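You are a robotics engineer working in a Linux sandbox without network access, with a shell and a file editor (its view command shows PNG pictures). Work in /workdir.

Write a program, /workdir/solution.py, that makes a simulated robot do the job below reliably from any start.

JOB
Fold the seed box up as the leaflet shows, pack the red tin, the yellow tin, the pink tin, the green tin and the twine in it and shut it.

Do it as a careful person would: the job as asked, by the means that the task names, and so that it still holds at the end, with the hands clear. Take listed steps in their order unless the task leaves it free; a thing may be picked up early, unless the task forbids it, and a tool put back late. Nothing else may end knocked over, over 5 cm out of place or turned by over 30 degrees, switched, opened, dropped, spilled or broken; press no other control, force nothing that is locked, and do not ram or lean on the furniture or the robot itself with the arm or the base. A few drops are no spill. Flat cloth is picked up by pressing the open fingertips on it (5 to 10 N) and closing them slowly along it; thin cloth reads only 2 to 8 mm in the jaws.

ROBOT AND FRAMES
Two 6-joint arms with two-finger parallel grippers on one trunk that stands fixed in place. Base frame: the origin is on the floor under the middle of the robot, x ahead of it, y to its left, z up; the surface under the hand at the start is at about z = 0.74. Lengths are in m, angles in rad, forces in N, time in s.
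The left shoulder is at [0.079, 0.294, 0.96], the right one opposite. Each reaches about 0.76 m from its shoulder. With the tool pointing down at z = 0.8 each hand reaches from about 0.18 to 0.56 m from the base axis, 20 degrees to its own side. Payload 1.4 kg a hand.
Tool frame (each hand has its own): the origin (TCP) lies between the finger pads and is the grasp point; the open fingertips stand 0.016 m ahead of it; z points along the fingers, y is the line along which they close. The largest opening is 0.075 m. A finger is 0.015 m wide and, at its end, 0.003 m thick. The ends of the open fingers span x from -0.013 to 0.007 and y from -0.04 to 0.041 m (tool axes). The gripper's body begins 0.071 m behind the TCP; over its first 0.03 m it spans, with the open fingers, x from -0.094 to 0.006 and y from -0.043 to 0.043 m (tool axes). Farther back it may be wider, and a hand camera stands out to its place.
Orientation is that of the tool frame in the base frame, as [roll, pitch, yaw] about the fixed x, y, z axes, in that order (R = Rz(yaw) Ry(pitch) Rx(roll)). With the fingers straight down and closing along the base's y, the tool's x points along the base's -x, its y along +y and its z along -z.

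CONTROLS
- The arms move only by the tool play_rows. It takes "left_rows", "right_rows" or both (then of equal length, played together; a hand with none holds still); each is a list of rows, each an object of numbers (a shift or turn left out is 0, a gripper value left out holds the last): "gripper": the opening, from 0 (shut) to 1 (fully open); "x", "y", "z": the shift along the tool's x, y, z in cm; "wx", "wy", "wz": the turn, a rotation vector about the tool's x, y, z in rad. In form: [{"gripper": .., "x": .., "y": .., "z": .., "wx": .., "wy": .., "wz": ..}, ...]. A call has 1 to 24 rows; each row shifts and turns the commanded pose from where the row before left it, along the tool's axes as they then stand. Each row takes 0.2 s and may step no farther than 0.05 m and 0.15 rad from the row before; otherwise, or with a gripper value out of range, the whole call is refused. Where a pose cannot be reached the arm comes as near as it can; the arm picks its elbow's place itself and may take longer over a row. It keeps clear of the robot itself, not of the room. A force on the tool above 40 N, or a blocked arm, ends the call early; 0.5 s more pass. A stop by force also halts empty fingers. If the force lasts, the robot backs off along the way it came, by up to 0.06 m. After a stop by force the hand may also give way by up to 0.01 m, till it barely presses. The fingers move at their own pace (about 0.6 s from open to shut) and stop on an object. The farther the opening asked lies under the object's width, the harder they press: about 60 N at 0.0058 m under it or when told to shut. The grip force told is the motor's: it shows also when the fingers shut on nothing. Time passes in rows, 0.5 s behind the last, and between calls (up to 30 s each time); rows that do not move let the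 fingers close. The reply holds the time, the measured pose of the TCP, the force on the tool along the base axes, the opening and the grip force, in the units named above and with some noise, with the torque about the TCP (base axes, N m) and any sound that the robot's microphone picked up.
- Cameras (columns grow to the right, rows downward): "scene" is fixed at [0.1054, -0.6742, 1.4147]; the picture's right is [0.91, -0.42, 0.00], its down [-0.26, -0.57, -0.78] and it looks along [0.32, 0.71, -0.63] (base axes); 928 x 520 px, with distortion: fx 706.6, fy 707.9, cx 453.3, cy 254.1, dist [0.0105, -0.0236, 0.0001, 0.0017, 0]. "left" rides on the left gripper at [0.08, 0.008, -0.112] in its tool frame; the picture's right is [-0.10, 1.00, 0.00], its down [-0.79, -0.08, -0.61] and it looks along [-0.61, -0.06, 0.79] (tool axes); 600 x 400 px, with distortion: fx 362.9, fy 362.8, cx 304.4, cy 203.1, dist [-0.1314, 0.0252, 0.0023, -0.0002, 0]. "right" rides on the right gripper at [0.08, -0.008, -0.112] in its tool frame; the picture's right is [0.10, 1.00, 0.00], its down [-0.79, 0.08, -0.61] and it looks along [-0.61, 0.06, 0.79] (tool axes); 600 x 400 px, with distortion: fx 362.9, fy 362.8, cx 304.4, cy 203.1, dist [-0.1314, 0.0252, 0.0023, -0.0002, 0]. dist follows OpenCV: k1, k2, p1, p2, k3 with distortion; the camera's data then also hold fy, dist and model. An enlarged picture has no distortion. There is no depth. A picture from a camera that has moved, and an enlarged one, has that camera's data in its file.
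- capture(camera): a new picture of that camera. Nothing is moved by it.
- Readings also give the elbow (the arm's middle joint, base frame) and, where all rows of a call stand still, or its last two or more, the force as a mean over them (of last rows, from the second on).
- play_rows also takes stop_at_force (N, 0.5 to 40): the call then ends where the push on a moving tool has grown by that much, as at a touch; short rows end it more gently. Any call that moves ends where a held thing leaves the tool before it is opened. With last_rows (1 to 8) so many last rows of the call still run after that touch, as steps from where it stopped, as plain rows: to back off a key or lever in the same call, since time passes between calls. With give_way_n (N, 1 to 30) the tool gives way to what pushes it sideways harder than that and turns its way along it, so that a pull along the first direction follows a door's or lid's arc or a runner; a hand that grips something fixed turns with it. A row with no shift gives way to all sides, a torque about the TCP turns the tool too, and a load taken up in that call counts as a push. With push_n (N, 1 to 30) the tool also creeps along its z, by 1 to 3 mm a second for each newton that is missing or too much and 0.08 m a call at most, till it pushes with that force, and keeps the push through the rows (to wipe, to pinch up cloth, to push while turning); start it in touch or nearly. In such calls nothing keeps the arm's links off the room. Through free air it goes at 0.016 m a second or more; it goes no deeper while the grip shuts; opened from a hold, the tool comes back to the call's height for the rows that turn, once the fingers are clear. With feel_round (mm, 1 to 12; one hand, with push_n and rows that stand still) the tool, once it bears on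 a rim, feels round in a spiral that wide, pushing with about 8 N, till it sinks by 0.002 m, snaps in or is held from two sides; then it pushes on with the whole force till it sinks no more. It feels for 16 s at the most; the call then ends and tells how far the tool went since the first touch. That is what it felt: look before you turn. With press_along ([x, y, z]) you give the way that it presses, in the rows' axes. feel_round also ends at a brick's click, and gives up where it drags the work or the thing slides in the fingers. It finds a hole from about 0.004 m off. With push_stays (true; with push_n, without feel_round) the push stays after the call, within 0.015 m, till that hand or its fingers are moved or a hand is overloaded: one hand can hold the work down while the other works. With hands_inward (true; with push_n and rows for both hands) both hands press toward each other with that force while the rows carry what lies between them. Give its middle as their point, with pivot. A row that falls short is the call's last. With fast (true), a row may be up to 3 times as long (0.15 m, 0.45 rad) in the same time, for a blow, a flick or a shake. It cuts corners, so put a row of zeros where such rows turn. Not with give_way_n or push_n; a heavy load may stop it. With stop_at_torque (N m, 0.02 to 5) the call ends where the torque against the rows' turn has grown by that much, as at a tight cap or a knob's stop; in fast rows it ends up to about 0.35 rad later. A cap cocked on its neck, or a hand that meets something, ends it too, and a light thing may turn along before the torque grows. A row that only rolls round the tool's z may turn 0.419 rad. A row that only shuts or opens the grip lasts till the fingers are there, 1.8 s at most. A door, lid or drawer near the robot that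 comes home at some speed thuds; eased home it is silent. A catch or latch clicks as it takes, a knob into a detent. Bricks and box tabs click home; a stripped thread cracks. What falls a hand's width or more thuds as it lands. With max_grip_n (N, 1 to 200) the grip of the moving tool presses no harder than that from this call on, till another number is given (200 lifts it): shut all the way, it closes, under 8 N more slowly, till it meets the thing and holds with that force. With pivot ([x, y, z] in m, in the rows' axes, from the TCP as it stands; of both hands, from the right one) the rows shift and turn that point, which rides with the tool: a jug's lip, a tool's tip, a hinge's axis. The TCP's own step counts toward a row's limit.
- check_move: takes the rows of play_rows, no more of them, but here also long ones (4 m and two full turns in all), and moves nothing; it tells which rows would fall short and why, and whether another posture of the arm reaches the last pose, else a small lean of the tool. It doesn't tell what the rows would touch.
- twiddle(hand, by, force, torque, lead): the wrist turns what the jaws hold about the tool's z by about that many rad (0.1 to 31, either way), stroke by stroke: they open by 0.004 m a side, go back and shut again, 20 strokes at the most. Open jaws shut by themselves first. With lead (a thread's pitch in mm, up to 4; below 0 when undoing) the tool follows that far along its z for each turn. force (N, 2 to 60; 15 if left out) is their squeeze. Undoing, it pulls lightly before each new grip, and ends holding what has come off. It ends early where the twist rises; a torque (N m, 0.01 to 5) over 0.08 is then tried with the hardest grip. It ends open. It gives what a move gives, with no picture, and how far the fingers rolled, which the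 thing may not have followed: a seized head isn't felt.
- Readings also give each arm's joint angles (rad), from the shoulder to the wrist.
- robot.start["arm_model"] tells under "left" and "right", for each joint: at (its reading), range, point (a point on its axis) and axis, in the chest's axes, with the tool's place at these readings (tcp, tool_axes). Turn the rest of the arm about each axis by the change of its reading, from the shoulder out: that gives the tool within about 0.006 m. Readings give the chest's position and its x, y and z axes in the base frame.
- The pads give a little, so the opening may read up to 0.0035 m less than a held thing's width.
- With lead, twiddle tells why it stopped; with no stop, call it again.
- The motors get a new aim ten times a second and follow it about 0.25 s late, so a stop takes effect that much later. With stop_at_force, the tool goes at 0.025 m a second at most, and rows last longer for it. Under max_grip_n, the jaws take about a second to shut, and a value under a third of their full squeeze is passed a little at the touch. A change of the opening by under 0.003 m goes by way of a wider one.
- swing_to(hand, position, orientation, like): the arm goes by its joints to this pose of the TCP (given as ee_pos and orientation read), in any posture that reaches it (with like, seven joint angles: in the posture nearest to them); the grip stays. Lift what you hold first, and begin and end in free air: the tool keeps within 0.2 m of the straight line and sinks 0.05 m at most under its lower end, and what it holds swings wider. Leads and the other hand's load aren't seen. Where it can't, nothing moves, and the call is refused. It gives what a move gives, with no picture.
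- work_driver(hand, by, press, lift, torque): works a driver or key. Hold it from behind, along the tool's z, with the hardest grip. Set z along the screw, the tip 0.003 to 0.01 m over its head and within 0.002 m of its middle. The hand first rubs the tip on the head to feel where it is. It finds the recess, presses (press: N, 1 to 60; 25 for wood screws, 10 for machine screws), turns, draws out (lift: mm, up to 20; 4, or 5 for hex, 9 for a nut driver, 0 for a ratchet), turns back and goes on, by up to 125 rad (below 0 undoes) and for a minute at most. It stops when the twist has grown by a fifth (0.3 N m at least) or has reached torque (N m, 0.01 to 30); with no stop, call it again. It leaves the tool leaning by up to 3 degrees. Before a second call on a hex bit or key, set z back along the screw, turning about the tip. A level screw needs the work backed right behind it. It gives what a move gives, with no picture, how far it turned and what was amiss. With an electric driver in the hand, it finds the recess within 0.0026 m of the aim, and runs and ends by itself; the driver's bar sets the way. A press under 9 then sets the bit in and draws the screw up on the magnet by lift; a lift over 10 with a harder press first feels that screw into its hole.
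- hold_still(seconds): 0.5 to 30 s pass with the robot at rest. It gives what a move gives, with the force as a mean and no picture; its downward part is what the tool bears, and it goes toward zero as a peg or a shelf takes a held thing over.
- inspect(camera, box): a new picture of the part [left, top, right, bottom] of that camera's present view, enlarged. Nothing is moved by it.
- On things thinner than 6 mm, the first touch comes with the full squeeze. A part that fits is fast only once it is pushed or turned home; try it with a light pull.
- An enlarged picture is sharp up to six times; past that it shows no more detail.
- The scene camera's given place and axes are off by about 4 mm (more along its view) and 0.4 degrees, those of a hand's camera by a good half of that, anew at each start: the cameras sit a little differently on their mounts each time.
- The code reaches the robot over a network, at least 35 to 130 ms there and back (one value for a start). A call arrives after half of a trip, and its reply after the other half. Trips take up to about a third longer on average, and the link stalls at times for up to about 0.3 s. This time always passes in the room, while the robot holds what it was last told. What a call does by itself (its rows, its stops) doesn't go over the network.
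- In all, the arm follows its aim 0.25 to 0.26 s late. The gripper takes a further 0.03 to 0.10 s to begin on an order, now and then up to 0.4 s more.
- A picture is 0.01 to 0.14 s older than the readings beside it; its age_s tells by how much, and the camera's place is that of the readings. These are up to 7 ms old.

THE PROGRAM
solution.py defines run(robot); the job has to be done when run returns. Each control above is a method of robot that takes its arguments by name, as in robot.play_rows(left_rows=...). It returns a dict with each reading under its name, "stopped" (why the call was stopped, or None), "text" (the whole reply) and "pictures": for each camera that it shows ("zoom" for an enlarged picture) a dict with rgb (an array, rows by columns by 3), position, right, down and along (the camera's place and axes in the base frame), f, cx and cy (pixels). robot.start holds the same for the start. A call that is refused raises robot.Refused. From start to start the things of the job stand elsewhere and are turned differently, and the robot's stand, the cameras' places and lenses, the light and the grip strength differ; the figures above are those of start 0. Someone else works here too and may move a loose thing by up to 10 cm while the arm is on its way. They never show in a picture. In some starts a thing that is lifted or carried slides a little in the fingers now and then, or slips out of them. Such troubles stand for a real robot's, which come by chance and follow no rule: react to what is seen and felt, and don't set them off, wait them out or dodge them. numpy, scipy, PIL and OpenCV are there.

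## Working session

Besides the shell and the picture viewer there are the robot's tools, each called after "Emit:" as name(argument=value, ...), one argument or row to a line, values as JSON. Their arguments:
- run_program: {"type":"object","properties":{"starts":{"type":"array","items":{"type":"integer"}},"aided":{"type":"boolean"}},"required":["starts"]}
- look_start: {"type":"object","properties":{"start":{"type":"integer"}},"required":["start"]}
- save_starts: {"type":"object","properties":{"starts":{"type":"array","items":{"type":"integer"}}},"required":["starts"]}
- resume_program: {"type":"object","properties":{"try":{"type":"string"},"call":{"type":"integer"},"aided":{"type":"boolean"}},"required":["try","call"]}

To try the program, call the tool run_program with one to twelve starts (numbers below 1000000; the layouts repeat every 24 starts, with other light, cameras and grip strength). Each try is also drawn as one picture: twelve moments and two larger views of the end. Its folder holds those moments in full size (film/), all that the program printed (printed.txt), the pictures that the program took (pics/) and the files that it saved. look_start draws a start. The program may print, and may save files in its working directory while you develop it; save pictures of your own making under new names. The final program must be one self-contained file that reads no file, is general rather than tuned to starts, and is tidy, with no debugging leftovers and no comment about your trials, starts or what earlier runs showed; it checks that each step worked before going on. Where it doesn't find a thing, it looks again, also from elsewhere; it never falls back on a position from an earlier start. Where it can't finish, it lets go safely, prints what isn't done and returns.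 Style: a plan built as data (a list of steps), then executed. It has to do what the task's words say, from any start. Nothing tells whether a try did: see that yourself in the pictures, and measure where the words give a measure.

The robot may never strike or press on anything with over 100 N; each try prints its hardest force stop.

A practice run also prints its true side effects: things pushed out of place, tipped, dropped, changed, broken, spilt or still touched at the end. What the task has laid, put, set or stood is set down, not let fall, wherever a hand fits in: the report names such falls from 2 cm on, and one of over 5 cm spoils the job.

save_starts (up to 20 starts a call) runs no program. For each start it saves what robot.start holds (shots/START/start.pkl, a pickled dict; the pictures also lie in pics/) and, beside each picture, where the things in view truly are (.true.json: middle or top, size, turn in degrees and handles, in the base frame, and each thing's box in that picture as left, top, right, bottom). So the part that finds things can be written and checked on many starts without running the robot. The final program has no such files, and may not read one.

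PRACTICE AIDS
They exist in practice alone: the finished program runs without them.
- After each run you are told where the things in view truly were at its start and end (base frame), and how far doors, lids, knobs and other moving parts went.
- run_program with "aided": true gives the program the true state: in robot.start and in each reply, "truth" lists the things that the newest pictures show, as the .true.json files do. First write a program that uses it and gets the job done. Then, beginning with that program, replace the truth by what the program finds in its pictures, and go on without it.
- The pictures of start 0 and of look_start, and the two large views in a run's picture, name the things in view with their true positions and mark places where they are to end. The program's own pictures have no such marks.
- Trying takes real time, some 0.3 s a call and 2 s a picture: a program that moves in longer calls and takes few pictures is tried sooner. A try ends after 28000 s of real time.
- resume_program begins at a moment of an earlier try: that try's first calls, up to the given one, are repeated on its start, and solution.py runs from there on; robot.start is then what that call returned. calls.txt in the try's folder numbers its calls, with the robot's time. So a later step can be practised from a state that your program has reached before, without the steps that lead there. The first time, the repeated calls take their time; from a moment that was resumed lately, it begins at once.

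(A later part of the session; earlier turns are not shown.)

```bash
cd /workdir; tail -c +27001 dev/job.py
```

```text
(1 if 'front' in name else -1)

        def key(stance, angle, height=0, meet=False, **how):
            _, flip, pitch, lean = stance
            sagged = self.world.frames()[name] if meet else None
            return on_wall(self.world.frames(**{name: angle, side: lean})[name], s, flip, pitch, 130, t * 118, height, sagged, **how)
        options, start = [], np.clip(self.world.fold[name], 20, 85)
        for stance in product(HANDS, (1, -1), (0, 15, -15, 30, -30), (82, 90)):
            keys = [key(stance, a, grip=10) for a in (60, 100, 152)] + [key(stance, a, h, a < 90, grip=60) for a in (start, 90) for h in (0, 50)]
            options.append((abs(stance[2]) * 2e-4 + (stance[3] - 82) * 2e-4, stance[0], keys, stance))
        spots = [(u, v, (350 - np.hypot(u - 96 * s, v - 73 * t)) * 1e-5) for u in (-60, 0, 60) for v in (-250, -180, 160)]
        stance, hold = self.arrange(options, spots, [{}])
        hand, self.touched = stance[0], [side, name]
        self.open_to(hold.hand, 0)
        self.open_to(hand, 60)
        self.router.go(**{hold.hand: hold.key(self.world.box, 70).T, hand: key(stance, start, 50, True).T})
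        self.look(hand)
        self.pin(hold, 12)
        self.move(hand, key(stance, start, 30, True, speed=0.1), key(stance, start, 0, True, speed=0.06))
        self.hands.settle([hand], within=0.003, tries=1)
        self.move(hand, key(stance, start, grip=0, speed=0.04, rest=5), max_grip_n=15)
        self.move(hand, *[key(stance, a, speed=0.3) for a in np.linspace(start, 152, 9)[1:]])
        self.wait(6)
        if DEV: rep(self, hand)
        self.move(hand, *[key(stance, a, speed=0.3) for a in np.linspace(152, 90, 5)[1:]])
        self.move(hand, key(stance, 90, grip=30, rest=2), key(stance, 90, 50, speed=0.1), max_grip_n=200)
        self.look(hand, {side: self.world.fold[side], name: 88}, back=False)
        self.unpin()
        if self.world.fold[name] < 80:
            raise Trouble(f'the {name} does not stay in')

    def front(self):
        """Raises the front wall, and breaks the inner wall's crease with that wall in the jaws."""
        spots = [(u, v, abs(u) * 2e-5 + abs(v + 20) * 4e-5) for u in (-30, 0, 30) for v in (-50, -35, -20)]
        crease = self.get_at(self.creases('front', (0, 15, -15)), lambda c: c.approach() + [c.arc(20, 0), c.arc(45, 0), c.held(0, 90), c.held(98, 118)],
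                             spots, [{'front': 90}])
        hand = crease.hand
        for attempt in range(7):
            crease.follow(self.world)
            if crease.rest[2] > 20 and crease.rest[0] > 35:
                break
            if crease.rest[0] < 9:
                if attempt > 3:
                    raise Trouble('the front wall does not lift')
                if crease.height() < 6:
                    self.lift_edge(crease, 1.0)
                self.bend(crease, 45, 0.45)
                expected = {'front': 18, 'inner': crease.rest[2]}
            else:
                self.engage(crease, 18)
                self.move(hand, *[crease.arc(a, f, speed=0.06) for a, f in zip(np.linspace(crease.rest[0], 46, 4)[1:], (0.7, 1.4, 2))])
                (x, z), _, _ = crease.touch(crease.bent(46), 18)
                slope = crease.bent(46).sum() + 2
                self.move(hand, crease.outer(x, z, 20, slope - 88, (-2, 1), grip=20), crease.held(46, slope, -2, grip=0, rest=4), max_grip_n=50)
                self.move(hand, *[crease.held(*k, speed=0.06) for k in ((40, slope, 3), (30, 68, 4.5), (15, 70, 5), (0, 75, 6), (0, 90, 7))])
                self.move(hand, *[crease.held(*k, speed=0.08) for k in ((15, 80, 2), (38, 85, -1), (60, 97, -3), (80, 108, -4), (98, 118, -5))])
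                self.wait(2)
                self.move(hand, crease.held(80, 108, -2, speed=0.08), crease.held(58, 95, speed=0.08))
                self.move(hand, crease.held(58, 95, grip=65, rest=2), crease.middle(45, 125, 65, -10, speed=0.1), max_grip_n=200)
                expected = {'front': 50, 'inner': 36}
            self.look(hand, expected)
        else:
            raise Trouble('the front wall does not rise')
        self.unpin()

    def roll(self):
        """Rolls the inner wall over the ears, pinches it to the front wall and presses it down till its tabs click."""
        def behind(c, share, **how):
            angles = c.rest + share * ((90, 6, max(56, c.rest[1:].sum())) - c.rest)
            place = c.touch(angles, 12)[0] + [3 - 2 * share, 0]
            return c.inner(*place, 65, -20, 4.5 * share * direction(angles.sum() + 90), grip=65, **how)

        def approach(c):
            x, z = c.touch(c.rest)[0]
            if curled:
                return [c.outer(62, 75, 75, -20, grip=75), c.outer(50, 30, 75, -20, speed=0.1)]
            return [c.inner(x + 20, z + 25, 65, -20, grip=65), c.inner(x + 12, z - 12, 65, -20, speed=0.1)]

        def upright(c):
            if curled:
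                keys = [c.outer(*45 * direction(a - 2), 75, -20, (-f, 0), speed=0.06) for a, f in zip(np.linspace(c.rest[0], 90, 5), (0, 1, 2, 3, 4))]
                return keys + [c.outer(1.5, 45, 50, -20, (-4, 0), grip=50, rest=2)]
            return [behind(c, share, speed=0.06) for share in np.linspace(0, 1, 5)]
        curled = self.world.fold['top'] + self.world.fold['inner'] > 80
        if self.world.fold['front'] > 84 and self.world.fold['inner'] > 75:
            return
        creases = [c for flip in (1, -1) for c in self.creases('front', (-55 * flip, -40 * flip), (0,), (flip,))]
        spots = [(u, v, abs(u) * 2e-5 + abs(v + 20) * 4e-5) for u in (-30, 0, 30) for v in (-50, -35, -20)]
        crease = self.get_at(creases, lambda c: approach(c) + [c.roll(s, 0) for s in (150, 200, 270)] + [c.palm(0), c.middle(-3.5, 75)], spots, [{'front': 90}], 10)
        crease.follow(self.world)
        hand, arm = crease.hand, self.hands[crease.hand]
        self.move(hand, *approach(crease))
        self.hands.settle([hand], within=0.003, tries=1)
        self.move(hand, *upright(crease))
        slope, force = 185 if curled else 152, 7
        for _ in range(16):
            self.move(hand, crease.roll(slope + 18, force, speed=0.05, rest=1), max_grip_n=50, loose=True)
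            x, z = crease.fingertip(arm)
            slope, force = np.degrees(np.arctan2(z - 57, x + 3)) % 360, np.clip(-arm.needed()[2] + 1, 7, 19)
            if slope > 213:
                break
        else:
            raise Trouble('the inner wall does not go over the ears')
        keys = [crease.roll(s, 14, speed=0.1, rest=rest) for s, rest in ((245, 0), (258, 0), (270, 10))]
        for key in keys:
            key.grip = 0
        self.hands.heard = ''
        self.move(hand, *keys, loose=True)
        for _ in range(5):
            if self.seat(crease):
                break
        self.move(hand, crease.palm(26, grip=18, rest=4), max_grip_n=12, loose=True)
        self.move(hand, crease.palm(3, grip=45, rest=2), crease.middle(-3.5, 75, speed=0.1), max_grip_n=200, loose=True)
        if 'click' not in self.hands.heard:
            self.world.fold.update(front=52, top=27, inner=70)
            raise Trouble('the tabs do not click into their slots')
        self.world.fold.update({name: 90 for name in PANELS if 'side' in name or name.endswith('ear')}, top=88)
        self.look(hand, {'front': 89, 'inner': 92}, back=False)
        self.unpin()
        if self.world.fold['front'] < 84 or self.world.fold['inner'] < 75:
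            raise Trouble('the front wall does not hold')

    def seat(self, crease):
        """Pinches the rolled wall flat, presses on its top and eases the pinch; tells whether the tabs have clicked."""
        move = partial(self.move, crease.hand, loose=True)
        move(crease.middle(-3.5, 17, 10, push=(0, -3), grip=0, speed=0.06, rest=6), max_grip_n=55)
        opening = 1000 * self.hands[crease.hand].width + 3
        move(crease.middle(1.5 - opening / 2, 17, opening, push=(0, -4), grip=opening, rest=3))
        move(crease.palm(4, speed=0.05, rest=1), crease.palm(10, rest=1), crease.palm(18, rest=1), crease.palm(26, rest=4))
        for squeeze in (35, 0) * 3:
            if 'click' in self.hands.heard:
                return True
            if squeeze:
                move(crease.palm(27, grip=0, rest=7), max_grip_n=squeeze)
            else:
                move(*[crease.palm(27, sway, grip=14, rest=2) for sway in (4, -4, 4, -4, 0)])
        if 'click' not in self.hands.heard:
            move(crease.palm(3, grip=14, rest=2))
        return 'click' in self.hands.heard

    def wing(self, name):
        sign = 1 if 'far' in name else -1
        spots = [(sign * u, v, abs(u - 30) * 2e-5 + abs(v + 215) * 5e-5) for u in (-20, 10, 40) for v in (-255, -240, -185, -165, -145)]
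        self.raise_panel(name, (-215, -200, -230), spots, 168, 87)

    def flap(self):
        """Lifts the lid by its flap, takes the flap in the jaws and lays the lid down again under it."""
        def top(c):
            return max(min(48 - 0.74 * c.rest[1], 45), c.rest[0] + 5)
        spots = [(u, v, abs(u) * 2e-5 + abs(v + 50) * 4e-5) for u in (-30, 0, 30) for v in (-50, -20, 10)]
        crease = self.get_at(self.creases('back', (0, 25, -25)), lambda c: c.approach() + [c.arc(20, 0), c.arc(top(c), 0), c.held(56, 70), c.held(9, 95), c.held(9, 122)],
                             spots, [{'back': 60}])
        hand = crease.hand
        for attempt in range(6):
            crease.follow(self.world)
            if crease.rest[2] > 50:
                break
            if crease.height() < 22:
                if attempt and crease.height() < 6:
                    self.lift_edge(crease, 1.0)
                self.bend(crease, 32, 0.25)
                expected = {'back': 4, 'lid': 4}
            else:
                self.engage(crease, 18)
                keys, angles = [], crease.bent(top(crease))
                for angle, force, crease.overlap in zip(np.linspace(crease.rest[0], angles[0], 5)[1:], (0.3, 0.5, 0.7, 0.8), (18, 20, 24, 28)):
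                    keys.append(crease.arc(angle, force, 3.5, speed=0.09))
                self.move(hand, *keys)
                (x, z), _, _ = crease.touch(angles, 24)
                angle, slope = angles[0] + 0.74 * angles[1], min(angles.sum(), 70)
                self.move(hand, crease.outer(x, z, 20, slope - 90, (-1, 0.5), grip=20), crease.held(angle, slope, -1, grip=0, rest=4), max_grip_n=50)
                self.move(hand, *[crease.held(*k, speed=0.1) for k in ((48, 70, 0.5), (38, 75, 1), (26, 80, 1.5), (16, 88, 1.5), (10, 100, 2), (9, 122, 2))])
                self.wait(3)
                self.move(hand, *[crease.held(*k, speed=0.1) for k in ((14, 110, 1), (22, 92, 0))])
                key = crease.held(22, 92, grip=50, rest=2)
                self.move(hand, key, Key(pose(key.T[:3, :3], key.T[:3, 3] + 0.06 * UP), speed=0.1), max_grip_n=200)
                expected = {'back': 15, 'lid': 8, 'flap': 62}
            self.look(hand, expected)
        else:
            raise Trouble('the flap does not stay up')
        self.unpin()

    def grasp_room(self, hand, name, foot, bearing, pitch, opening):
        """The room (m) that a hand has when it comes down round a thing that stands at this foot."""
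        arm, frames = self.hands[hand], self.world.frames()
        (q, reach), (_, above) = (arm.joints(grasp(foot, bearing, pitch, height).T) for height in (0, CARRY))
        if min(reach, above) < 0.03:
            return -1.0
        centres, radii = shape = balls(arm, q, opening / 1000)
        others = np.array([place for other, place in self.world.feet().items() if other != name])
        beside, over = cdist(centres[:, :2], others[:, :2]) - 0.0215, centres[:, 2:] - others[:, 2] - 0.022
        goods = np.min(np.hypot(np.maximum(beside, 0), np.maximum(over, 0)) - radii[:, None])
        del frames['floor']
        return min(reach / 10, goods + 0.003, self.world.gap_to_room(shape, picking=True), self.world.gap_to_box(shape, frames) + 0.002)

    def plan_carry(self, name, spots, pitches):
        """The hand, its bearing and pitch at the thing and at its new place, and that place; None if there is no way."""
        foot, best = self.world.feet()[name], (0.0, None)

        def stance(hand, foot, pitch, opening):
            natural = np.degrees(np.arctan2(*(foot - SHOULDER[hand])[1::-1]))
            return max((min(self.grasp_room(hand, name, foot, natural + turn, pitch, opening), 0.008) - 1e-5 * abs(turn) - self.whim() / 3, natural + turn, pitch)
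                       for turn in range(-90, 91, 15))
        for hand, pitch in product(HANDS, pitches):
            room, *take = stance(hand, foot, pitch, 60)
            for rank, place in enumerate(spots):
                cost = 2e-4 * rank + 2e-5 * abs(pitch - 20)
                if room - cost > best[0]:
                    there, *put = stance(hand, apply(self.world.box, place), pitch, 44)
                    best = max(best, (min(room, there) - cost, (hand, take, put, place)), key=lambda b: b[0])
        if DEV: print('carry', name, round(1000 * best[0], 1), best[1] and f'{best[1][0]} {np.round(best[1][1])} {np.round(best[1][2])} {1000 * best[1][3][:2]}')
        return best[1] if best[0] > 0.003 else None

    def carry_over(self, hand, start, end):
        """Takes a held thing from over one place to over another, as low as the box allows; both are (foot, bearing, pitch)."""
        arm, frames, ways = self.hands[hand], self.world.frames(), []
        gate = apply(self.world.box, [0.15, 0.01, 0])
        for rise, feet in product((12, 30, 50, 70), ([start[0], end[0]], [start[0], gate, end[0]])):
            lengths = np.r_[0, np.cumsum(np.linalg.norm(np.diff(feet, axis=0), axis=1))]
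            keys, room = [], 0.014
            for length in np.linspace(0, lengths[-1], 3 + int(lengths[-1] / 0.03))[1:]:
                foot = np.array([np.interp(length, lengths, part) for part in np.transpose(feet)])
                height = CARRY + rise * min(1, length / 0.03, (lengths[-1] - length) / 0.03)
                keys.append(grasp(foot, np.interp(length, lengths[[0, -1]], (start[1], end[1])), start[2], height, speed=0.15))
                q, reach = arm.joints(keys[-1].T)
                hand_shape, thing = balls(arm, q, arm.width), (foot + height / 1000 * UP + TIN_RIM, 0.004)
                room = min(room, reach / 2, self.world.gap_to_box(hand_shape, frames), self.world.gap_to_box(thing, frames), self.world.gap_to_room(hand_shape))
            ways.append((room - 5e-5 * rise - 0.005 * lengths[-1], keys))
        if DEV: print('way', [round(1000 * w[0]) for w in ways])
        self.move(hand, *max(ways, key=lambda way: way[0])[1])

    def pick_up(self, hand, name, foot, *stance):
        self.router.go(**{hand: grasp(foot, *stance, CARRY).T})
        self.move(hand, grasp(foot, *stance, 45, grip=60, speed=0.08), grasp(foot, *stance, 24, speed=0.05))
        self.hands.settle([hand], within=0.0015, tries=2)
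        self.move(hand, grasp(foot, *stance, 5, speed=0.04))
        self.hands.settle([hand], within=0.0015, tries=1)
        self.move(hand, grasp(foot, *stance, speed=0.02))
        self.move(hand, grasp(foot, *stance, grip=0, rest=6), max_grip_n=40)
        if abs(self.hands[hand].width + 0.001 - GOODS[name][1]) > 0.004:
            raise Trouble(f'the {name} is not in the fingers')
        self.move(hand, grasp(foot, *stance, 15, speed=0.04), grasp(foot, *stance, CARRY, speed=0.08))

    def set_down(self, hand, foot, *stance):
        self.move(hand, grasp(foot, *stance, 28, speed=0.06))
        self.hands.settle([hand], within=0.002, tries=1)
        self.move(hand, grasp(foot, *stance, 6, speed=0.04), grasp(foot, *stance, -1, speed=0.02), grasp(foot, *stance, -1, push=(0, 0, -3), rest=2))
        self.move(hand, grasp(foot, *stance, -1, push=(0, 0, -1), grip=50, rest=3), grasp(foot, *stance, 25, speed=0.05),
                  grasp(foot, *stance, CARRY + 10, speed=0.1), grasp(foot, *stance, CARRY + 10, grip=75, rest=2), max_grip_n=200)

    def carry(self, name, hand, take, put, place):
        """Looks closely at a thing, picks it up and sets it down in the box; if the box has strayed, puts the thing back."""
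        arm, before = self.hands[hand], self.world.feet()[name]
        self.open_to(hand, 75)
        self.router.go(**{other_hand(hand): None})
        foot = self.world.goods[name] = self.eyes.sight(hand, name, before, take[0])
        self.world.packed.pop(name, None)
        if np.linalg.norm(foot - before) > 0.012:
            raise Moved(f'the {name} has shifted')
        target = apply(self.world.box, place)
        self.pick_up(hand, name, foot, *take)
        try:
            self.carry_over(hand, (foot, *take), (target, *put))
            self.hands.settle([hand], within=0.003, tries=1)
            fit = self.eyes.track(hand, [], False, most=1)
            if fit:
                self.eyes.accept(fit)
            else:
                self.look(other_hand(hand), back=False)
        except Trouble:
            here = np.r_[apply(arm.T, [0, 0, 0.008])[:2], foot[2]]
            if arm.width > 0.03 and self.hands.reading[hand + '_finger_force'] > 10:
                self.router.go(**{other_hand(hand): None})
                self.carry_over(hand, (here, *put), (foot, *take))
                self.set_down(hand, foot, *take)
            else:
                self.world.goods[name] = here
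            raise
        target = self.world.goods[name] = apply(self.world.box, place)
        self.set_down(hand, target, *put)
        self.world.goods[name] = self.eyes.sight(hand, name, target, put[0])
        place = apply(inverse(self.world.box), self.world.goods[name])
        if abs(place[0]) > 0.066 or not -0.048 < place[1] < 0.034:
            raise Trouble(f'the {name} is not well inside the box')
        self.world.packed[name] = place

    def pack(self, name):
        """Brings a thing to a free corner of the box, by way of its middle if need be; the last one stays there."""
        self.touched = []
        for _ in range(2):
            taken = np.array([place for other, place in self.world.packed.items() if other != name] + [np.ones(3)])
            corners = [place for place in CORNERS if cdist([place], taken).min() > 0.035]
            direct = corners and self.plan_carry(name, corners, (20, 28, 36, 12, 44))
            plan = direct or self.plan_carry(name, [MIDDLE], (20, 28, 36, 12, 44, 52))
            if not plan:
                raise Trouble(f'the hands cannot bring the {name} into the box')
            self.carry(name, *plan)
            if direct or not corners:
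                break

    def shut(self):
        """One hand pushes the lid over and backs the box; the other straddles the lid's front edge and leads the flap in."""
        self.touched = ['back', 'lid', 'flap']
        if self.world.shut():
            return
        rear, _ = self.arrange([(cost, c.hand, c.over_lid() + [c.behind_lid(*k) for k in LID_WAY[::2]], c)
                                for cost, c in self.creases('back', (0, 25, -25)) if c.hand == 'right'], [], [])
        fore, _ = self.arrange([(cost, c.hand, [c.on_rim(0), c.on_rim(70), c.astride(40, 62, 10, 30), c.astride(14, 108), c.flush(0)], c)
                                for cost, c in self.creases('front', (0, 25, -25)) if c.hand == 'left'], [], [])
        for hand in HANDS:
            self.open_to(hand, 0)
        self.router.go(left=fore.on_rim(70).T, right=rear.over_lid()[0].T)
        self.look('right')
        for crease in (rear, fore):
            crease.follow(self.world)
        self.swing_lid(rear, fore)
        self.tuck_flap(rear, fore)
        self.wait(5)
        self.look('left', {'back': 90, 'lid': 90}, back=False)
        if not self.world.shut():
            raise Trouble('the lid does not stay shut')

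    def swing_lid(self, rear, fore):
        """Pins the front wall and pushes the lid over, low down, so that the back wall stands before the wings come in."""
        self.move('left', fore.on_rim(20, speed=0.1), fore.on_rim(6, speed=0.04))
        self.hands.settle(['left'], within=0.002, tries=2)
        self.move('left', fore.on_rim(-1, speed=0.015), fore.on_rim(-1, 3, rest=1), fore.on_rim(-1, 6), fore.on_rim(-1, 12, rest=1))
        start = rear.rest[:2]
        self.move('right', *rear.over_lid(), *[rear.behind_lid(*start + s * ((56, 34) - start), 130 - 30 * s, speed=0.08) for s in np.linspace(0, 1, 5)])
        push = np.array([-1, -0.5])
        for k in LID_WAY:
            self.move('right', rear.behind_lid(*k, push, speed=0.06), loose=True)
            push = np.clip(0.3 * push + 0.7 * rear.needed(self.hands['right']), (-6, -4), (0, 1.5))
        square = direction(240)
        self.move('right', rear.behind_lid(*LID_WAY[-1], np.clip(push @ square, 1, 4) * direction(255), rest=1), loose=True)
        self.move('left', fore.on_rim(-1, 5), fore.on_rim(0, rest=1), fore.on_rim(20, speed=0.08), fore.middle(70, 110, 0, -35), fore.astride(40, 62, 10, 50))
        self.world.fold['back'] = 90
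        self.look('left', {'lid': 55, 'flap': self.world.fold['flap']})
        if self.world.fold['back'] + self.world.fold['lid'] < 120:
            raise Trouble('the lid has sprung back')
        for crease in (rear, fore):
            crease.follow(self.world)

    def tuck_flap(self, rear, fore):
        """Holds the lid down with one finger, bends the flap in with the other, and presses the lid flush with the front wall."""
        move, left = partial(self.move, loose=True), self.hands['left']
        slope, flap = 90 - self.world.fold['lid'], self.world.fold['flap']
        (x, z), (c, s) = rear.fingertip(self.hands['right']), cos_sin(44)
        opening = np.clip((1.5 - x) / c, 30, 75)

        def backing(height, force, down=0, off=0, **how):
            return rear.outer(1.5 + off, height, opening, -44, (-force, -down), grip=opening, **how)
        move('right', backing(z - opening * s, 0.7, -self.hands['right'].push[2], rest=2))
        move('left', fore.astride(slope, flap, 10, 8, speed=0.08))
        self.hands.settle(['left'], within=0.002, tries=2)
        move('left', *[fore.astride(s, flap, 10, push=(0, -f), speed=0.04) for s, f in zip(np.linspace(slope, 26, 4), (0, 0.5, 1, 1.5))])
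        move('right', backing(43, 1, speed=0.04, rest=1))
        snap(self, 0.16)
        for deepest, most in ((108, 5), (114, 6.5), (120, 8)):
            down, needed = 1.5, 0
            for s, f, least in [(26, flap, 0), (25, 80, 0.8), (24, 95, 1.5)] + [(23, deepest, 2.2)] * 2 + [(19, deepest, 2.2)] + [(14, deepest - 3, 2.2)] * 2:
                force = np.clip(0.85 * needed, least, most)
                self.hands.move({'left': [fore.astride(s, f, push=(-force, -down), speed=0.03, rest=1)], 'right': [backing(43, force + 1)]}, loose=True)
                needed, down = -fore.needed(left)[0] * (f > 90), np.clip(0.3 - left.needed()[2], 1, down + 1.2)
                rep(self, 'left'); rep(self, 'right')
            if (left.tip - apply(left.goal, TIP))[2] < 0.0045:
                break
            self.hands.move({'left': [fore.astride(24, 95, push=(-1, -1), speed=0.04), fore.astride(26, flap, 6, push=(0, -1), rest=2)], 'right': [backing(43, 1)]}, loose=True)
        else:
            raise Trouble('the flap does not go in')
        snap(self, 0.16)
        self.hands.move({'left': [fore.astride(13, 92, 1, push=(0, -down), speed=0.06), fore.flush(12, down, 42, -12, speed=0.08), fore.flush(9, down, 40, rest=1)],
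                         'right': [backing(43, 1.5)]}, loose=True)
        rep(self, 'left'); rep(self, 'right')
        for s, force in ((4, 4), (0, 6), (0, 9)):
            move('left', fore.flush(s, force, speed=0.04, rest=2))
        snap(self, 0.16)
        self.wait(4)
        self.hands.move({'left': [fore.flush(0, 3), fore.flush(0, rest=1), fore.middle(-22, 125, speed=0.06)],
                         'right': [backing(43, 0, rest=1), backing(50, 0, off=14), backing(110, 0, off=34)]}, loose=True)
```

```bash
cd /workdir; cat dev/plan.py; cat dev/dbg.py; cat dev/d1.py
```

```text
PLAN = [
    ('find the flat box and the goods', Job.survey),
    ('far side up', Job.side, 'far side'),
    ('slide the box to where its walls can be folded', Job.place, 'walls'),
    ('near side up', Job.side, 'near side'),
    *[(name + ' in', Job.ear, name) for name in ('far front ear', 'near front ear', 'far back ear', 'near back ear')],
    ('front wall up', Job.front),
    ('inner wall rolled over the ears', Job.roll),
    ('near wing up', Job.wing, 'near wing'),
    ('slide the box to where its lid can be folded', Job.place, 'lid'),
    ('far wing up', Job.wing, 'far wing'),
    ('lid flap up', Job.flap),
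    *[('pack the ' + name, Job.pack, name) for name in GOODS],
    ('lid over and flap tucked in', Job.shut),
]
import pickle, time, builtins, os, glob, traceback
TRIES=6; DEV=True
_LOG=open('log.txt','w')
def print(*a,**k): builtins.print(*a,file=_LOG,flush=True)
np.set_printoptions(precision=1, suppress=True, linewidth=200)
TNAMES={'left side':'far side','right side':'near side','left front ear':'far front ear','left back ear':'far back ear','right front ear':'near front ear','right back ear':'near back ear','front wall':'front','wall top':'top','inner wall':'inner','back wall':'back','lid':'lid','lid flap':'flap','left lid wing':'far wing','right lid wing':'near wing'}
short=lambda n:n if ' ' not in n else ''.join(w[0] for w in n.split()).upper()
LAST={}; GAUGE=[np.eye(4)]
def true_folds(r): return {TNAMES[t['name'][9:]]:t['now'] for t in r.get('truth') or [] if t['name'].startswith('seed box') and t['name'][9:] in TNAMES}
def true_box(r):
    b={t['name']:t for t in r.get('truth') or []}.get('seed box')
    return None if b is None else box_frame(b['centre'][0],b['centre'][1],np.radians(b['yaw']-180))
def tr(r):
    out=[]; T={t['name']:t for t in r.get('truth') or []}; b=T.get('seed box')
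    if b:
        s=f"box {b['centre'][0]*1000:.0f} {b['centre'][1]*1000:.0f} {b['yaw']%360-180:.0f}"+(f" tilt {b['tilt']}" if b['tilt'] else '')
        if LAST.get('box')!=s: out.append(s); LAST['box']=s
    for n,a in true_folds(r).items():
        if abs(LAST.get(n,0)-a)>1.0: out.append(f"{short(n)}={a:.0f}"); LAST[n]=a
    for n in GOODS:
        if n in T:
            c=np.array(T[n]['centre'])*1000
            if n in LAST and np.abs(c-LAST[n]).max()>2.5: out.append(f"{n.split()[0]} {c.round().astype(int)}"+(f" tilt {T[n]['tilt']}" if T[n]['tilt']>3 else '')); LAST[n]=c
            LAST.setdefault(n,c)
    return ' '.join(out)
def rep(J,h,label=''):
    H=J.hands; B=J.world.box; a=H[h]; t=apply(inverse(B)@a.T,a.point)*1000; g=apply(inverse(B)@a.goal,a.point)*1000
    f=lambda v:' '.join(f'{x:.0f}' for x in v).replace('-0 ','0 ')
    print(f"[{H.reading['time_s']:.0f}]{label} {h[0].upper()} {f(t)} e {f(t-g)} w{a.width*1000:.1f}/{H.reading[h+'_finger_force']:.0f} n {f(B[:3,:3].T@a.needed())} |",tr(H.reading),*[l for l in H.reading['text'].split('\n') if 'click' in l or 'thud' in l])
def keep(E,view,reply):
    E.reply=reply; v=copy.copy(view); n=len(glob.glob('v*.pkl'))
    pickle.dump(dict(view=vars(v),box=E.world.box,fold=dict(E.world.fold),true_box=true_box(reply),true_fold=true_folds(reply),truth=reply.get('truth'),time=E.hands.reading['time_s'],errors={h:E.hands[h].error for h in HANDS}),open(f'v{n:03}.pkl','wb'))
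def report_survey(E,n):
    b=true_box(E.reply)
    if b is not None: GAUGE[0]=E.world.box@inverse(b); e=inverse(b)@E.world.box; print('survey',n,'shots; gauge',(1000*e[:2,3]).round(1),np.degrees(yaw_of(e)).round(1),tr(E.reply))
def report_look(E):
    r=E.reply; b=true_box(r); s=''
    if b is not None: e=inverse(GAUGE[0]@b)@E.world.box; s=f'err {1000*e[0,3]:.0f} {1000*e[1,3]:.0f} {np.degrees(yaw_of(e)):.0f}'
    print(f"look v{len(glob.glob('v*.pkl'))-1}",s,*[f'{short(n)}:{E.world.fold[n]:.0f}/{a:.0f}' for n,a in true_folds(r).items() if abs(E.world.fold[n]-a)>3.5],'|',tr(r))
def report_good(E,name,seen):
    t={t['name']:t for t in E.reply.get('truth') or []}.get(name)
    print(f"good v{len(glob.glob('v*.pkl'))-1}",name,seen and round(float(seen[1]),2),t and seen and (1000*(seen[0]-apply(GAUGE[0],t['centre']))[:2]).round(),'|',tr(E.reply))
def snap(J,r=0.22,c=(0,0,0.03)):
    v=SCENE[0]; p=apply(J.world.box,c); u=v.project(p); k=r*v.f[0]/np.linalg.norm(p-v.T[:3,3])
    try: J.robot.inspect(camera='scene',box=[int(max(0,u[0]-k)),int(max(0,u[1]-k*.56)),int(min(927,u[0]+k)),int(min(519,u[1]+k*.56))])
    except Exception: pass
SCENE=[]
class Counted:
    def __init__(s,robot,n=0): s.r=robot; s.n=n; s.start=robot.start; s.Refused=robot.Refused
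    def __getattr__(s,k):
        def f(**a): s.n+=1; return getattr(s.r,k)(**a)
        return f
def dev_run(robot,plan,until=99):
    here=os.path.basename(os.getcwd()); st=here.split('start')[-1]; first=0; t=robot.start['time_s']; R=Counted(robot)
    if t>0:
        def key(p): return abs(float(p.split('_')[-1][:-4])-t)
        best=min(sorted(glob.glob(f'/workdir/runs/*_start{st}/ck_*.pkl'))[::-1],key=key); c=pickle.load(open(best,'rb')); print('resume',best,t)
        R.start=c['start']; R.n=c['n']; J=Job(R); first=c['step']; GAUGE[0]=c['gauge']
        for h in HANDS: vars(J.hands[h]).update(c['arms'][h])
        vars(J.world).update(c['world']); J.world.clutter=J.world.clutter.astype(np.float32); vars(J).update(c['job']); J.hands.take(robot.start)
    else: J=Job(R)
    SCENE.append(View(R.start['pictures']['scene']))
    for k,(title,step,*args) in enumerate(plan):
        if k<first or k>=until: continue
        print('==',k,title); t0=time.process_time(); fails=0; attempt=0
        while fails<TRIES:
            try:
                J.setbacks=attempt; attempt+=1
                if attempt>1: J.recover()
                step(J,*args); break
            except (Trouble,robot.Refused) as e:
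                fails+=0.5 if isinstance(e,Moved) else 1; print('TROUBLE',traceback.extract_tb(e.__traceback__)[1:4].__repr__().replace('FrameSummary file ','').replace(os.getcwd(),'').replace('solution.py, line ','').replace('/','')[-120:],str(e)[:200],'|',tr(J.hands.reading)); snap(J)
            except Exception: print('TROUBLE',traceback.format_exc()[-700:]); return
        else: print('GIVEN UP'); return
        J.hands.take(R.hold_still(seconds=0.5))
        job={k:v for k,v in vars(J).items() if k not in('robot','hands','world','router','eyes','hold')}
        pickle.dump(dict(start=R.start,n=R.n,step=k+1,gauge=GAUGE[0],arms={h:vars(J.hands[h]) for h in HANDS},world={**vars(J.world),'clutter':J.world.clutter.astype(np.float16)},job=job),open(f"ck_{k+1}_{J.hands.reading['time_s']}.pkl",'wb'))
        print(f"-- call {R.n} t {J.hands.reading['time_s']:.0f} cpu {time.process_time()-t0:.0f}")
    if until>len(plan): J.router.go(left=None,right=None); snap(J,0.16); print('DONE')
def run(robot): dev_run(robot,PLAN)
```

```bash
cd /workdir; cat dev/box.py dev/mot.py dev/world.py
```

```text
# The blank in its own frame (mm): u across it (far side positive), v toward the front wall, w up.
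CARD = 0.003
MID = TABLE + CARD / 2


def mirrored(points):
    return [(-u, v) for u, v in points]


def both_halves(points):
    return points + mirrored(points)[::-1]


def make_panels():
    panels = {
        'floor': (None, (0, 0), (1, 0), both_halves([(96.5, -76.5), (96.5, 76.5)])),
        'front': ('floor', (0, 76.6), (1, 0), both_halves([(97, 76.6), (97, 127.8)])),
        'top': ('front', (0, 127.8), (1, 0), both_halves([(93.5, 127.8), (93.5, 134.2)])),
        'inner': ('top', (0, 134.2), (1, 0), both_halves([(93.5, 134.2), (91.5, 184)])),
        'back': ('floor', (0, -76.6), (-1, 0), both_halves([(97, -127.8), (97, -76.6)])),
        'lid': ('back', (0, -127.8), (-1, 0), both_halves([(92.5, -271), (92.5, -127.8)])),
        'flap': ('lid', (0, -271), (-1, 0), both_halves([(74, -314.5), (86, -271)])),
    }
    ear = [(100, 73.3), (146, 73.3), (146, 114), (137, 132), (100, 132)]
    wing = [(92.5, -265), (134.5, -249), (134.5, -182), (123, -159), (109, -141.5), (92.5, -133.5)]
    for s, name in ((1, 'far'), (-1, 'near')):
        def put(points, t=1):
            return [(s * u, t * v) for u, v in points][::s * t]
        side = name + ' side'
        panels[side] = ('floor', (96.5 * s, 0), (0, -s), put([(96.5, -73.3), (148, -73.3), (148, 73.3), (96.5, 73.3)]))
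        panels[name + ' front ear'] = (side, (0, 73.3), (1, 0), put(ear))
        panels[name + ' back ear'] = (side, (0, -73.3), (-1, 0), put(ear, -1))
        panels[name + ' wing'] = ('lid', (92.5 * s, 0), (0, -s), put(wing))
    return {k: (parent, np.array([*p, 0]) / 1000, np.array([*a, 0.0]), np.array(outline, float) / 1000)
            for k, (parent, p, a, outline) in panels.items()}


PANELS = make_panels()


def panel_frames(T, angles):
    """The place of each panel's flat coordinates, for a box at T with these fold angles (rad)."""
    frames = {}
    for name, (parent, point, axis, _) in PANELS.items():
        if parent is None:
            frames[name] = T
        else:
            R = rot(axis, angles.get(name, 0.0))
            frames[name] = frames[parent] @ pose(R, point - R @ point)
    return frames


def box_frame(x, y, yaw):
    return pose(rz(yaw), [x, y, MID])


def moved(box, change):
    return box @ box_frame(*change) @ pose(np.eye(3), [0, 0, -MID])


def yaw_of(T):
    return np.arctan2(T[1, 0], T[0, 0])
DOWN = np.diag([-1.0, 1.0, -1.0])
OPEN = 0.075
FRICTION = np.array([4.5, 13.5, 8.0, 4.5, 7.5, 7.5]) / 1000
STIFFNESS = np.array([80.0, 80.0, 80.0, 10.0, 10.0, 10.0])
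PLAY = 0.0022
# An arm's errors: joint zeros, shift and tilt of its mount, shift and turn of its camera.
ERROR_SPREAD = np.array([0.035] * 6 + [0.01, 0.005, 0.004] + [0.01] * 2 + [0.0015] * 3 + [0.004] * 3)


class Trouble(Exception):
    """A step has not worked."""


class Short(Trouble):
    """The robot has not gone all the way, for its own sake."""


def attitude(yaw, pitch=0.0, roll=0.0):
    """Fingers down, pitched away from the camera, rolled along the closing line, then turned (degrees)."""
    y, p, r = np.radians([yaw, pitch, roll])
    return rz(y) @ rx(r) @ ry(-p) @ DOWN


def at_tip(R, tip):
    return pose(R, np.asarray(tip) - R @ TIP)


def between(A, B, s):
    R = A[:3, :3] @ from_rotvec(s * rotvec(A[:3, :3].T @ B[:3, :3]))
    return at_tip(R, (1 - s) * apply(A, TIP) + s * apply(B, TIP))


def as_row(step):
    return dict(zip(('x', 'y', 'z', 'wx', 'wy', 'wz'), map(float, np.r_[100 * step[:3, 3], rotvec(step[:3, :3])])))


def read_pose(hand, reading):
    return pose(Rot.from_euler('xyz', reading[hand + '_orientation']).as_matrix(), reading[hand + '_ee_pos'])


def mount(hand, error):
    R = from_rotvec([error[9], error[10], 0.0])
    return pose(R, SHOULDER[hand] - R @ SHOULDER[hand] + error[6:9])


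def wrist_sag(hand, q):
    points, axes, T = chain(hand, q)
    torque = np.sum(np.cross(apply(T, [-0.035, 0, -0.11]) - points, [0, 0, -9.0]) * axes, 1)
    return np.tanh(torque / 0.05) * [0, 0, 0, 0.004, 0.002, 0.004]


def true_pose(hand, q, side, error):
    return mount(hand, error) @ forward(hand, q + error[:6] + wrist_sag(hand, q) - PLAY * side)


def make_hand():
    """Balls (x, y, z, radius; tool frame, m) that cover the hand's body, and those of a finger from its pad outward."""
    body = [(x, y, -72, 15) for x in (-80, -56, -32, -8) for y in (-32, -11, 11, 32)]
    body += [(-44, 0, z, 33) for z in (-100, -130, -160)] + [(x, 0, -123, 11) for x in range(0, 70, 16)] + [(86, 0, -121, 22)]
    levels = ((13.5, -7, 2.5), (6, -14, 3), (-3, -22, 4), (-13, -31, 6), (-24, -42, 8), (-37, -56, 11), (-52, -90, 12))
    finger = [(x, r, z, r) for z, edge, r in levels for x in np.linspace(6 - r, edge + r, 4)]
    return np.array(body) / 1000, np.array(finger) / 1000


BODY, FINGER = make_hand()
FINGER_BALLS = 2 * len(FINGER)


def balls(arm, q, width, as_read=False):
    """Centres and radii of balls that cover an arm: fingers first, then the hand's body, then the links."""
    error = 0 * arm.error if as_read else arm.error
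    points, _, T = chain(arm.hand, q + error[:6])
    finger = FINGER + [0, width / 2, 0, 0]
    hand = np.vstack([finger, finger * [1, -1, 1, 1], BODY])
    links = [points[k] + s * (points[k + 1] - points[k]) for k in (1, 2) for s in np.linspace(0.2, 1, 5)] + [points[4]]
    centres = np.vstack([apply(T, hand[:, :3]), links])
    return apply(mount(arm.hand, error), centres), np.r_[hand[:, 3], [0.05] * 5 + [0.044] * 5 + [0.04]]


def gap_to_robot(shape):
    """The room between an arm and the plate and columns that the arms stand on, less the distance that the robot keeps."""
    centres, radii = shape
    plate = np.hypot(np.maximum(centres[:, 0] - 0.16, 0), np.maximum(centres[:, 2] - 0.85, 0)) - radii - 0.008
    columns = cdist(centres[:, :2], [place[:2] for place in SHOULDER.values()]).min(1) - radii - 0.07
    return min(plate.min(), columns[:FINGER_BALLS + len(BODY)].min())


class Key:
    """Where a hand is to be: tool pose, opening (m), and the force (N, base axes) that a point of it is to push with."""

    def __init__(self, T, grip=None, push=(0, 0, 0), point=TIP, speed=0.15, by_joints=False, rest=0):
        self.T, self.grip, self.push, self.point = T, grip, np.array(push, float), np.array(point, float)
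        self.speed, self.by_joints, self.rest = speed, by_joints, rest


class Arm:
    def __init__(self, hand, reading):
        self.hand = hand
        self.error = np.zeros(17)
        self.side, self.bias, self.push = np.zeros(6), np.zeros(6), np.zeros(3)
        self.point, self.in_doubt, self.daring = TIP, False, 1.0
        self.sent = read_pose(hand, reading)
        self.read(reading)
        self.aim = self.q.copy()
        self.grip = self.width

    def read(self, reading):
        self.q = solve_joints(self.hand, read_pose(self.hand, reading))[0]
        self.width = reading[self.hand + '_gripper_width']
        self.force = np.array(reading.get(self.hand + '_mean force', reading[self.hand + '_contact_force']))

    def restart(self, reading):
        self.sent, self.aim, self.push, self.bias = read_pose(self.hand, reading), self.q.copy(), np.zeros(3), np.zeros(6)

    @property
    def T(self):
        return true_pose(self.hand, self.q, self.side, self.error)

    @property
    def tip(self):
        return apply(self.T, TIP)

    @property
    def goal(self):
        return true_pose(self.hand, self.aim, self.side, self.error)

    def needed(self):
        """The push that would bring the fingertips to their goal against what holds them now."""
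        J = jacobian(self.hand, self.q, self.point)[:3]
        return self.push + np.linalg.solve(J / STIFFNESS @ J.T, apply(self.goal, self.point) - apply(self.T, self.point))

    def joints(self, T):
        q, room = solve_joints(self.hand, inverse(mount(self.hand, self.error)) @ T)
        q = q - self.error[:6]
        return q - wrist_sag(self.hand, q), min(room + 0.03, np.min(q - Q_LOW), np.min(Q_HIGH - q))

    def share(self, q, push, point, width):
        """How much of a push the soft joints can give before the arm counts as blocked or as aimed at the robot itself."""
        J = jacobian(self.hand, q, point)
        lead = J[:3].T @ push / STIFFNESS
        share = 1 / max(1, max(np.abs(lead).max() / 0.2, np.linalg.norm(J[:3] @ lead) / 0.107, np.linalg.norm(J[3:] @ lead) / 0.35) / self.daring)
        while share * np.linalg.norm(push) > 3 and gap_to_robot(balls(self, q + share * lead, width, as_read=True)) < 0.003:
            share *= 0.93
        return share

    def row(self, q, push, grip):
        """The row that leads the joints to q, allowing for their friction and for the push."""
        self.side = np.clip(self.side + (q - self.aim - PLAY * self.side) / 0.004, -1, 1)
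        self.aim, self.push = q + PLAY * self.side, push * self.share(q, push, self.point, self.width)
        lead = jacobian(self.hand, q, self.point)[:3].T @ self.push / STIFFNESS
        command = np.clip(self.aim + FRICTION * self.side + self.bias + lead, Q_LOW + 0.005, Q_HIGH - 0.005)
        T = forward(self.hand, command)
        step = inverse(self.sent) @ T
        shift, turn = step[:3, 3], rotvec(step[:3, :3])
        share = min(1.0, 0.0495 / max(np.linalg.norm(shift), 1e-9), 0.149 / max(np.linalg.norm(turn), 1e-9))
        step = pose(from_rotvec(turn * share), shift * share)
        self.sent, row = self.sent @ step, as_row(step)
        if grip is not None and abs(grip - self.grip) > 1e-6:
            self.grip = grip
            row['gripper'] = float(np.clip(grip / OPEN, 0, 1))
        return row, {name: getattr(self, name) for name in ('sent', 'aim', 'side', 'push', 'point', 'grip')}


class Hands:
    def __init__(self, robot):
        self.robot = robot
        self.reading, self.heard = robot.start, ''
        self.arm = {h: Arm(h, robot.start) for h in HANDS}

    def __getitem__(self, hand):
        return self.arm[hand]

    def take(self, reply):
        self.reading = reply
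        self.heard += ''.join(line for line in reply['text'].split('\n') if line.startswith('heard'))
        for arm in self.arm.values():
            arm.read(reply)

    def play(self, rows, loose=False, **options):
        """Plays rows; where they end early, the arms' commands are set back to what was played.

        With loose, card that slides out from between the fingers is no reason to end."""
        while any(rows.values()):
            reply = self.robot.play_rows(**{h + '_rows': [row for row, _ in r[:24]] for h, r in rows.items()}, **options)
            self.take(reply)
            played, trouble = 24, reply['stopped'] or ''.join(line for line in reply['text'].split('\n') if 'short by' in line)
            if trouble:
                last = re.search(r'row (\d+)', trouble)
                played = int(last[1]) if last else 1
                for hand, part in rows.items():
                    vars(self[hand]).update(part[:played][-1][1], in_doubt=True)
                if not reply['stopped']:
                    raise Short(trouble)
                if not (loose and 'held thing' in trouble):
                    for hand, arm in self.arm.items():
                        arm.restart(reply)
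                        arm.daring = max(0.7, arm.daring - 0.07 * ('blocked' in trouble and hand in trouble))
                    raise Trouble(trouble)
                self.resume(reply)
            rows = {h: r[played:] for h, r in rows.items()}

    def resume(self, reply):
        """Gives both arms back the commands that a stop has taken from them."""
        rows = {}
        for hand, arm in self.arm.items():
            poses = [between(read_pose(hand, reply), arm.sent, s) for s in np.linspace(0, 1, 5)]
            rows[hand] = [(as_row(inverse(A) @ B), {}) for A, B in zip(poses, poses[1:])]
        if DEV: print('RESUMED')
        self.play(rows, loose=True)

    def move(self, paths, **options):
        """Leads each hand through its keys; the hands pass their n-th keys together."""
        for hand, path in paths.items():
            if min(self[hand].joints(key.T)[1] for key in path) < -0.01:
                raise Trouble(f'a pose is out of the {hand} arm\'s reach')
        rows = {h: [] for h in paths}
        for n in range(max(map(len, paths.values()))):
            keys = {h: path[min(n, len(path) - 1)] for h, path in paths.items()}
            legs = {h: self.leg(self[h], key) for h, key in keys.items()}
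            count = max(c for c, _ in legs.values())
            rest = max(key.rest for key in keys.values())
            for h, key in keys.items():
                arm, grip, push, point = self[h], self[h].grip, self[h].push, self[h].point
                for k in range(count + rest):
                    s = min(1.0, (k + 1) / count)
                    width = None if key.grip is None else grip + s * (key.grip - grip)
                    if width is not None and s < 1 and min(abs(width - arm.grip), abs(width - key.grip)) < 0.0035:
                        width = None
                    arm.point = point + s * (key.point - point)
                    rows[h].append(arm.row(legs[h][1](s), push + s * (key.push - push), width))
        self.play(rows, **options)

    def travel(self, hand, way):
        arm = self[hand]
        arm.bias = np.zeros(6)
        self.move({hand: [Key(true_pose(hand, q, 0, arm.error), speed=0.2, by_joints=True) for q in way]})
        if arm.in_doubt:
            arm.sent, arm.in_doubt = forward(hand, arm.q + FRICTION * arm.side), False
            self.move({hand: [Key(arm.goal, rest=1)]})

    @staticmethod
    def leg(arm, key):
        A, start = arm.goal, arm.aim - PLAY * arm.side
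        end = arm.joints(key.T)[0]

        def joints(s):
            return start + s * (end - start) if key.by_joints else arm.joints(between(A, key.T, s))[0]
        poses = [forward(arm.hand, joints(s)) for s in np.linspace(0, 1, 5)]
        way = 4 * max(np.linalg.norm(P[:3, 3] - Q[:3, 3]) for P, Q in zip(poses, poses[1:]))
        turn = 4 * max(np.linalg.norm(rotvec(P[:3, :3].T @ Q[:3, :3])) for P, Q in zip(poses, poses[1:]))
        return max(1, int(np.ceil(max(way / min(0.2 * key.speed, 0.042), turn / min(1.6 * key.speed, 0.13)) - 0.05))), joints

    def settle(self, hands, within=0.0012, tries=3):
        """Works off what the joints' friction has left of the way; only for hands that touch nothing."""
        for _ in range(tries):
            rows = {}
            for arm in map(self.arm.get, hands):
                if np.linalg.norm(apply(arm.goal, TIP) - arm.tip) > within:
                    miss, side = arm.aim - arm.q, arm.side.copy()
                    turned = (miss * side < 0) & (np.abs(miss) > 0.003)
                    arm.bias = np.clip(arm.bias + np.where(turned, 0.6, 1.0) * miss, -0.03, 0.03)
                    target = arm.aim - PLAY * side
                    arm.side = np.where(turned, np.sign(miss), side)
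                    arm.aim = target + PLAY * arm.side
                    rows[arm.hand] = [arm.row(target, arm.push, None)]
            if not rows:
                break
            self.play(rows)
def gap_between(first, second):
    return np.min(cdist(first[0], second[0]) - first[1][:, None] - second[1])


def gap_between_arms(first, second):
    """The room between two arms, less the distance that the robot itself keeps round its links."""
    links = first[1][:, None] > 0.035, second[1] > 0.035
    return np.min(cdist(first[0], second[0]) - first[1][:, None] - second[1] - np.where(links[0] | links[1], 0.05, 0.005))


def make_edges(outline):
    along = np.roll(outline, -1, 0) - outline
    normals = np.c_[along[:, 1], -along[:, 0]] / np.linalg.norm(along, axis=1)[:, None]
    return normals, np.sum(normals * outline, 1)


EDGES = {name: make_edges(panel[3]) for name, panel in PANELS.items()}


def beyond_outline(name, points):
    normals, offsets = EDGES[name]
    return np.max(points[..., :2] @ normals.T - offsets, -1)


CELL = 0.005
GRID = np.stack(np.meshgrid(np.arange(0.1, 0.9, CELL), np.arange(-0.6, 0.7, CELL), [TABLE], indexing='ij'), -1)[:, :, 0]


class World:
    """What is known of the box and of what else stands on the table."""

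    def __init__(self):
        self.box = box_frame(0.33, 0.1, 0)
        self.fold = dict.fromkeys(PANELS, 0.0)
        self.goods, self.packed = {}, {}
        self.clutter = np.ones((2, 2, 2))

    def frames(self, **changes):
        return panel_frames(self.box, {k: np.radians(changes.get(k, a)) for k, a in self.fold.items()})

    def shut(self):
        return self.fold['back'] + self.fold['lid'] > 175

    def feet(self):
        return {**self.goods, **{name: apply(self.box, place) for name, place in self.packed.items()}}

    def gap_to_box(self, shape, frames):
        centres, radii = shape
        gap = 1.0
        for name, F in frames.items():
            local = apply(inverse(F), centres)
            gap = min(gap, np.min(np.hypot(np.maximum(beyond_outline(name, local), 0), local[:, 2]) - radii))
        return gap - CARD / 2

    def gap_to_room(self, shape, picking=False):
        centres, radii = shape
        table = (centres[:, 2] - radii)[FINGER_BALLS:] - TABLE
        return min(gap_to_robot(shape), table.min(), np.min((self.to_clutter(centres) - radii)[FINGER_BALLS * picking:]))

    def furnish(self, heights):
        solid = heights[..., None] > CELL * np.arange(80)
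        self.clutter = (ndi.distance_transform_edt(~solid) * CELL).astype(np.float32)

    def to_clutter(self, points):
        return ndi.map_coordinates(self.clutter, np.moveaxis((points - GRID[0, 0]) / CELL, -1, 0), order=1, mode='nearest')


def resting_joints(hand):
    return np.array([0.7 if hand == 'left' else -0.5, 0.05, 0.05, 1.3, 0.0, 0.0])


class Router:
    """Finds ways through free air for the arms."""

    def __init__(self, hands, world):
        self.hands, self.world = hands, world

    def gap(self, arm, q, frames, other):
        shape = balls(arm, q, arm.width)
        return min(self.world.gap_to_box(shape, frames), self.world.gap_to_room(shape), gap_between_arms(shape, other),
                   np.min(shape[0][:, 2] - shape[1]) - TABLE)

    def way(self, hand, start, end, other_joints):
        """Joint places that lead an arm from start to end, clear of everything; None if none is found."""
        arm, partner = self.hands[hand], self.hands[other_hand(hand)]
        frames, other = self.world.frames(), balls(partner, other_joints, partner.width)
        ends = [(forward(hand, q), self.gap(arm, q, frames, other)) for q in (start, end)]
        if gap_between_arms(balls(arm, end, arm.width), other) < 0:
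            return None

        def free(a, b):
            for s in sorted(np.linspace(0, 1, 3 + int(np.abs((b - a) * [3, 3, 3, 2, 2, 1]).max() / 0.08)), key=lambda s: abs(s - 0.5)):
                q = a + s * (b - a)
                place = forward(hand, q)[:3, 3]
                need = min([0.03] + [gap - 0.002 + 0.15 * np.linalg.norm(place - T[:3, 3]) for T, gap in ends])
                if self.gap(arm, q, frames, other) < need:
                    return False
            return True

        def raised(q, height):
            T = forward(hand, q)
            inward = (SHOULDER[hand] - T[:3, 3]) * [1, 1, 0]
            for share in (0, 0.1, 0.2):
                joints, room = solve_joints(hand, pose(T[:3, :3], T[:3, 3] + height * UP + share * inward))
                if room > 0:
                    return joints
            return q
        if free(start, end):
            return [end]
        lifts = [(raised(start, h), raised(end, h)) for h in (0.04, 0.09, 0.16)]
        for a, b in lifts:
            for places in ([b], [a], [a, b]):
                if all(map(free, [start] + places, places + [end])):
                    return places + [end]
        outs = [a for a, _ in lifts if free(start, a)][-1:]
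        ins = [b for _, b in lifts if free(b, end)][-1:]
        chance = np.random.default_rng(0)
        for n in range(80):
            via = (start + end) / 2 + chance.random() * (resting_joints(hand) - (start + end) / 2) + chance.normal(0, 0.3, 6)
            via = np.clip(via, Q_LOW + 0.2, Q_HIGH - 0.2)
            if solve_joints(hand, forward(hand, via))[1] > 0.1 and self.gap(arm, via, frames, other) > 0.03:
                a, b = (outs if n % 2 else []), (ins if n % 4 < 2 else [])
                if free(([start] + a)[-1], via) and free(via, (b + [end])[0]):
                    return a + [via] + b + [end]
        return None

    def go(self, **targets):
        """Brings hands to poses (None: to rest), one after the other; a hand without a target steps aside if need be."""
        goals = {h: resting_joints(h) if T is None else self.hands[h].joints(T)[0] for h, T in targets.items()}
        moves = list(goals.items())
        rests = [(h, resting_joints(h)) for h in HANDS]
        orders = [moves, moves[::-1]] + [[r] + m for r in rests for m in (moves, moves[::-1])] + [rests + moves, rests[::-1] + moves]
        for order in orders:
            places, legs = {h: self.hands[h].aim for h in HANDS}, []
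            for hand, q in order:
                if np.abs(q - places[hand]).max() > 0.01:
                    legs.append((hand, self.way(hand, places[hand], q, places[other_hand(hand)])))
                    places[hand] = q
                    if legs[-1][1] is None:
                        break
            else:
                for hand, way in legs:
                    self.hands.travel(hand, way)
                return
        raise Trouble('no free way for the arms')
```

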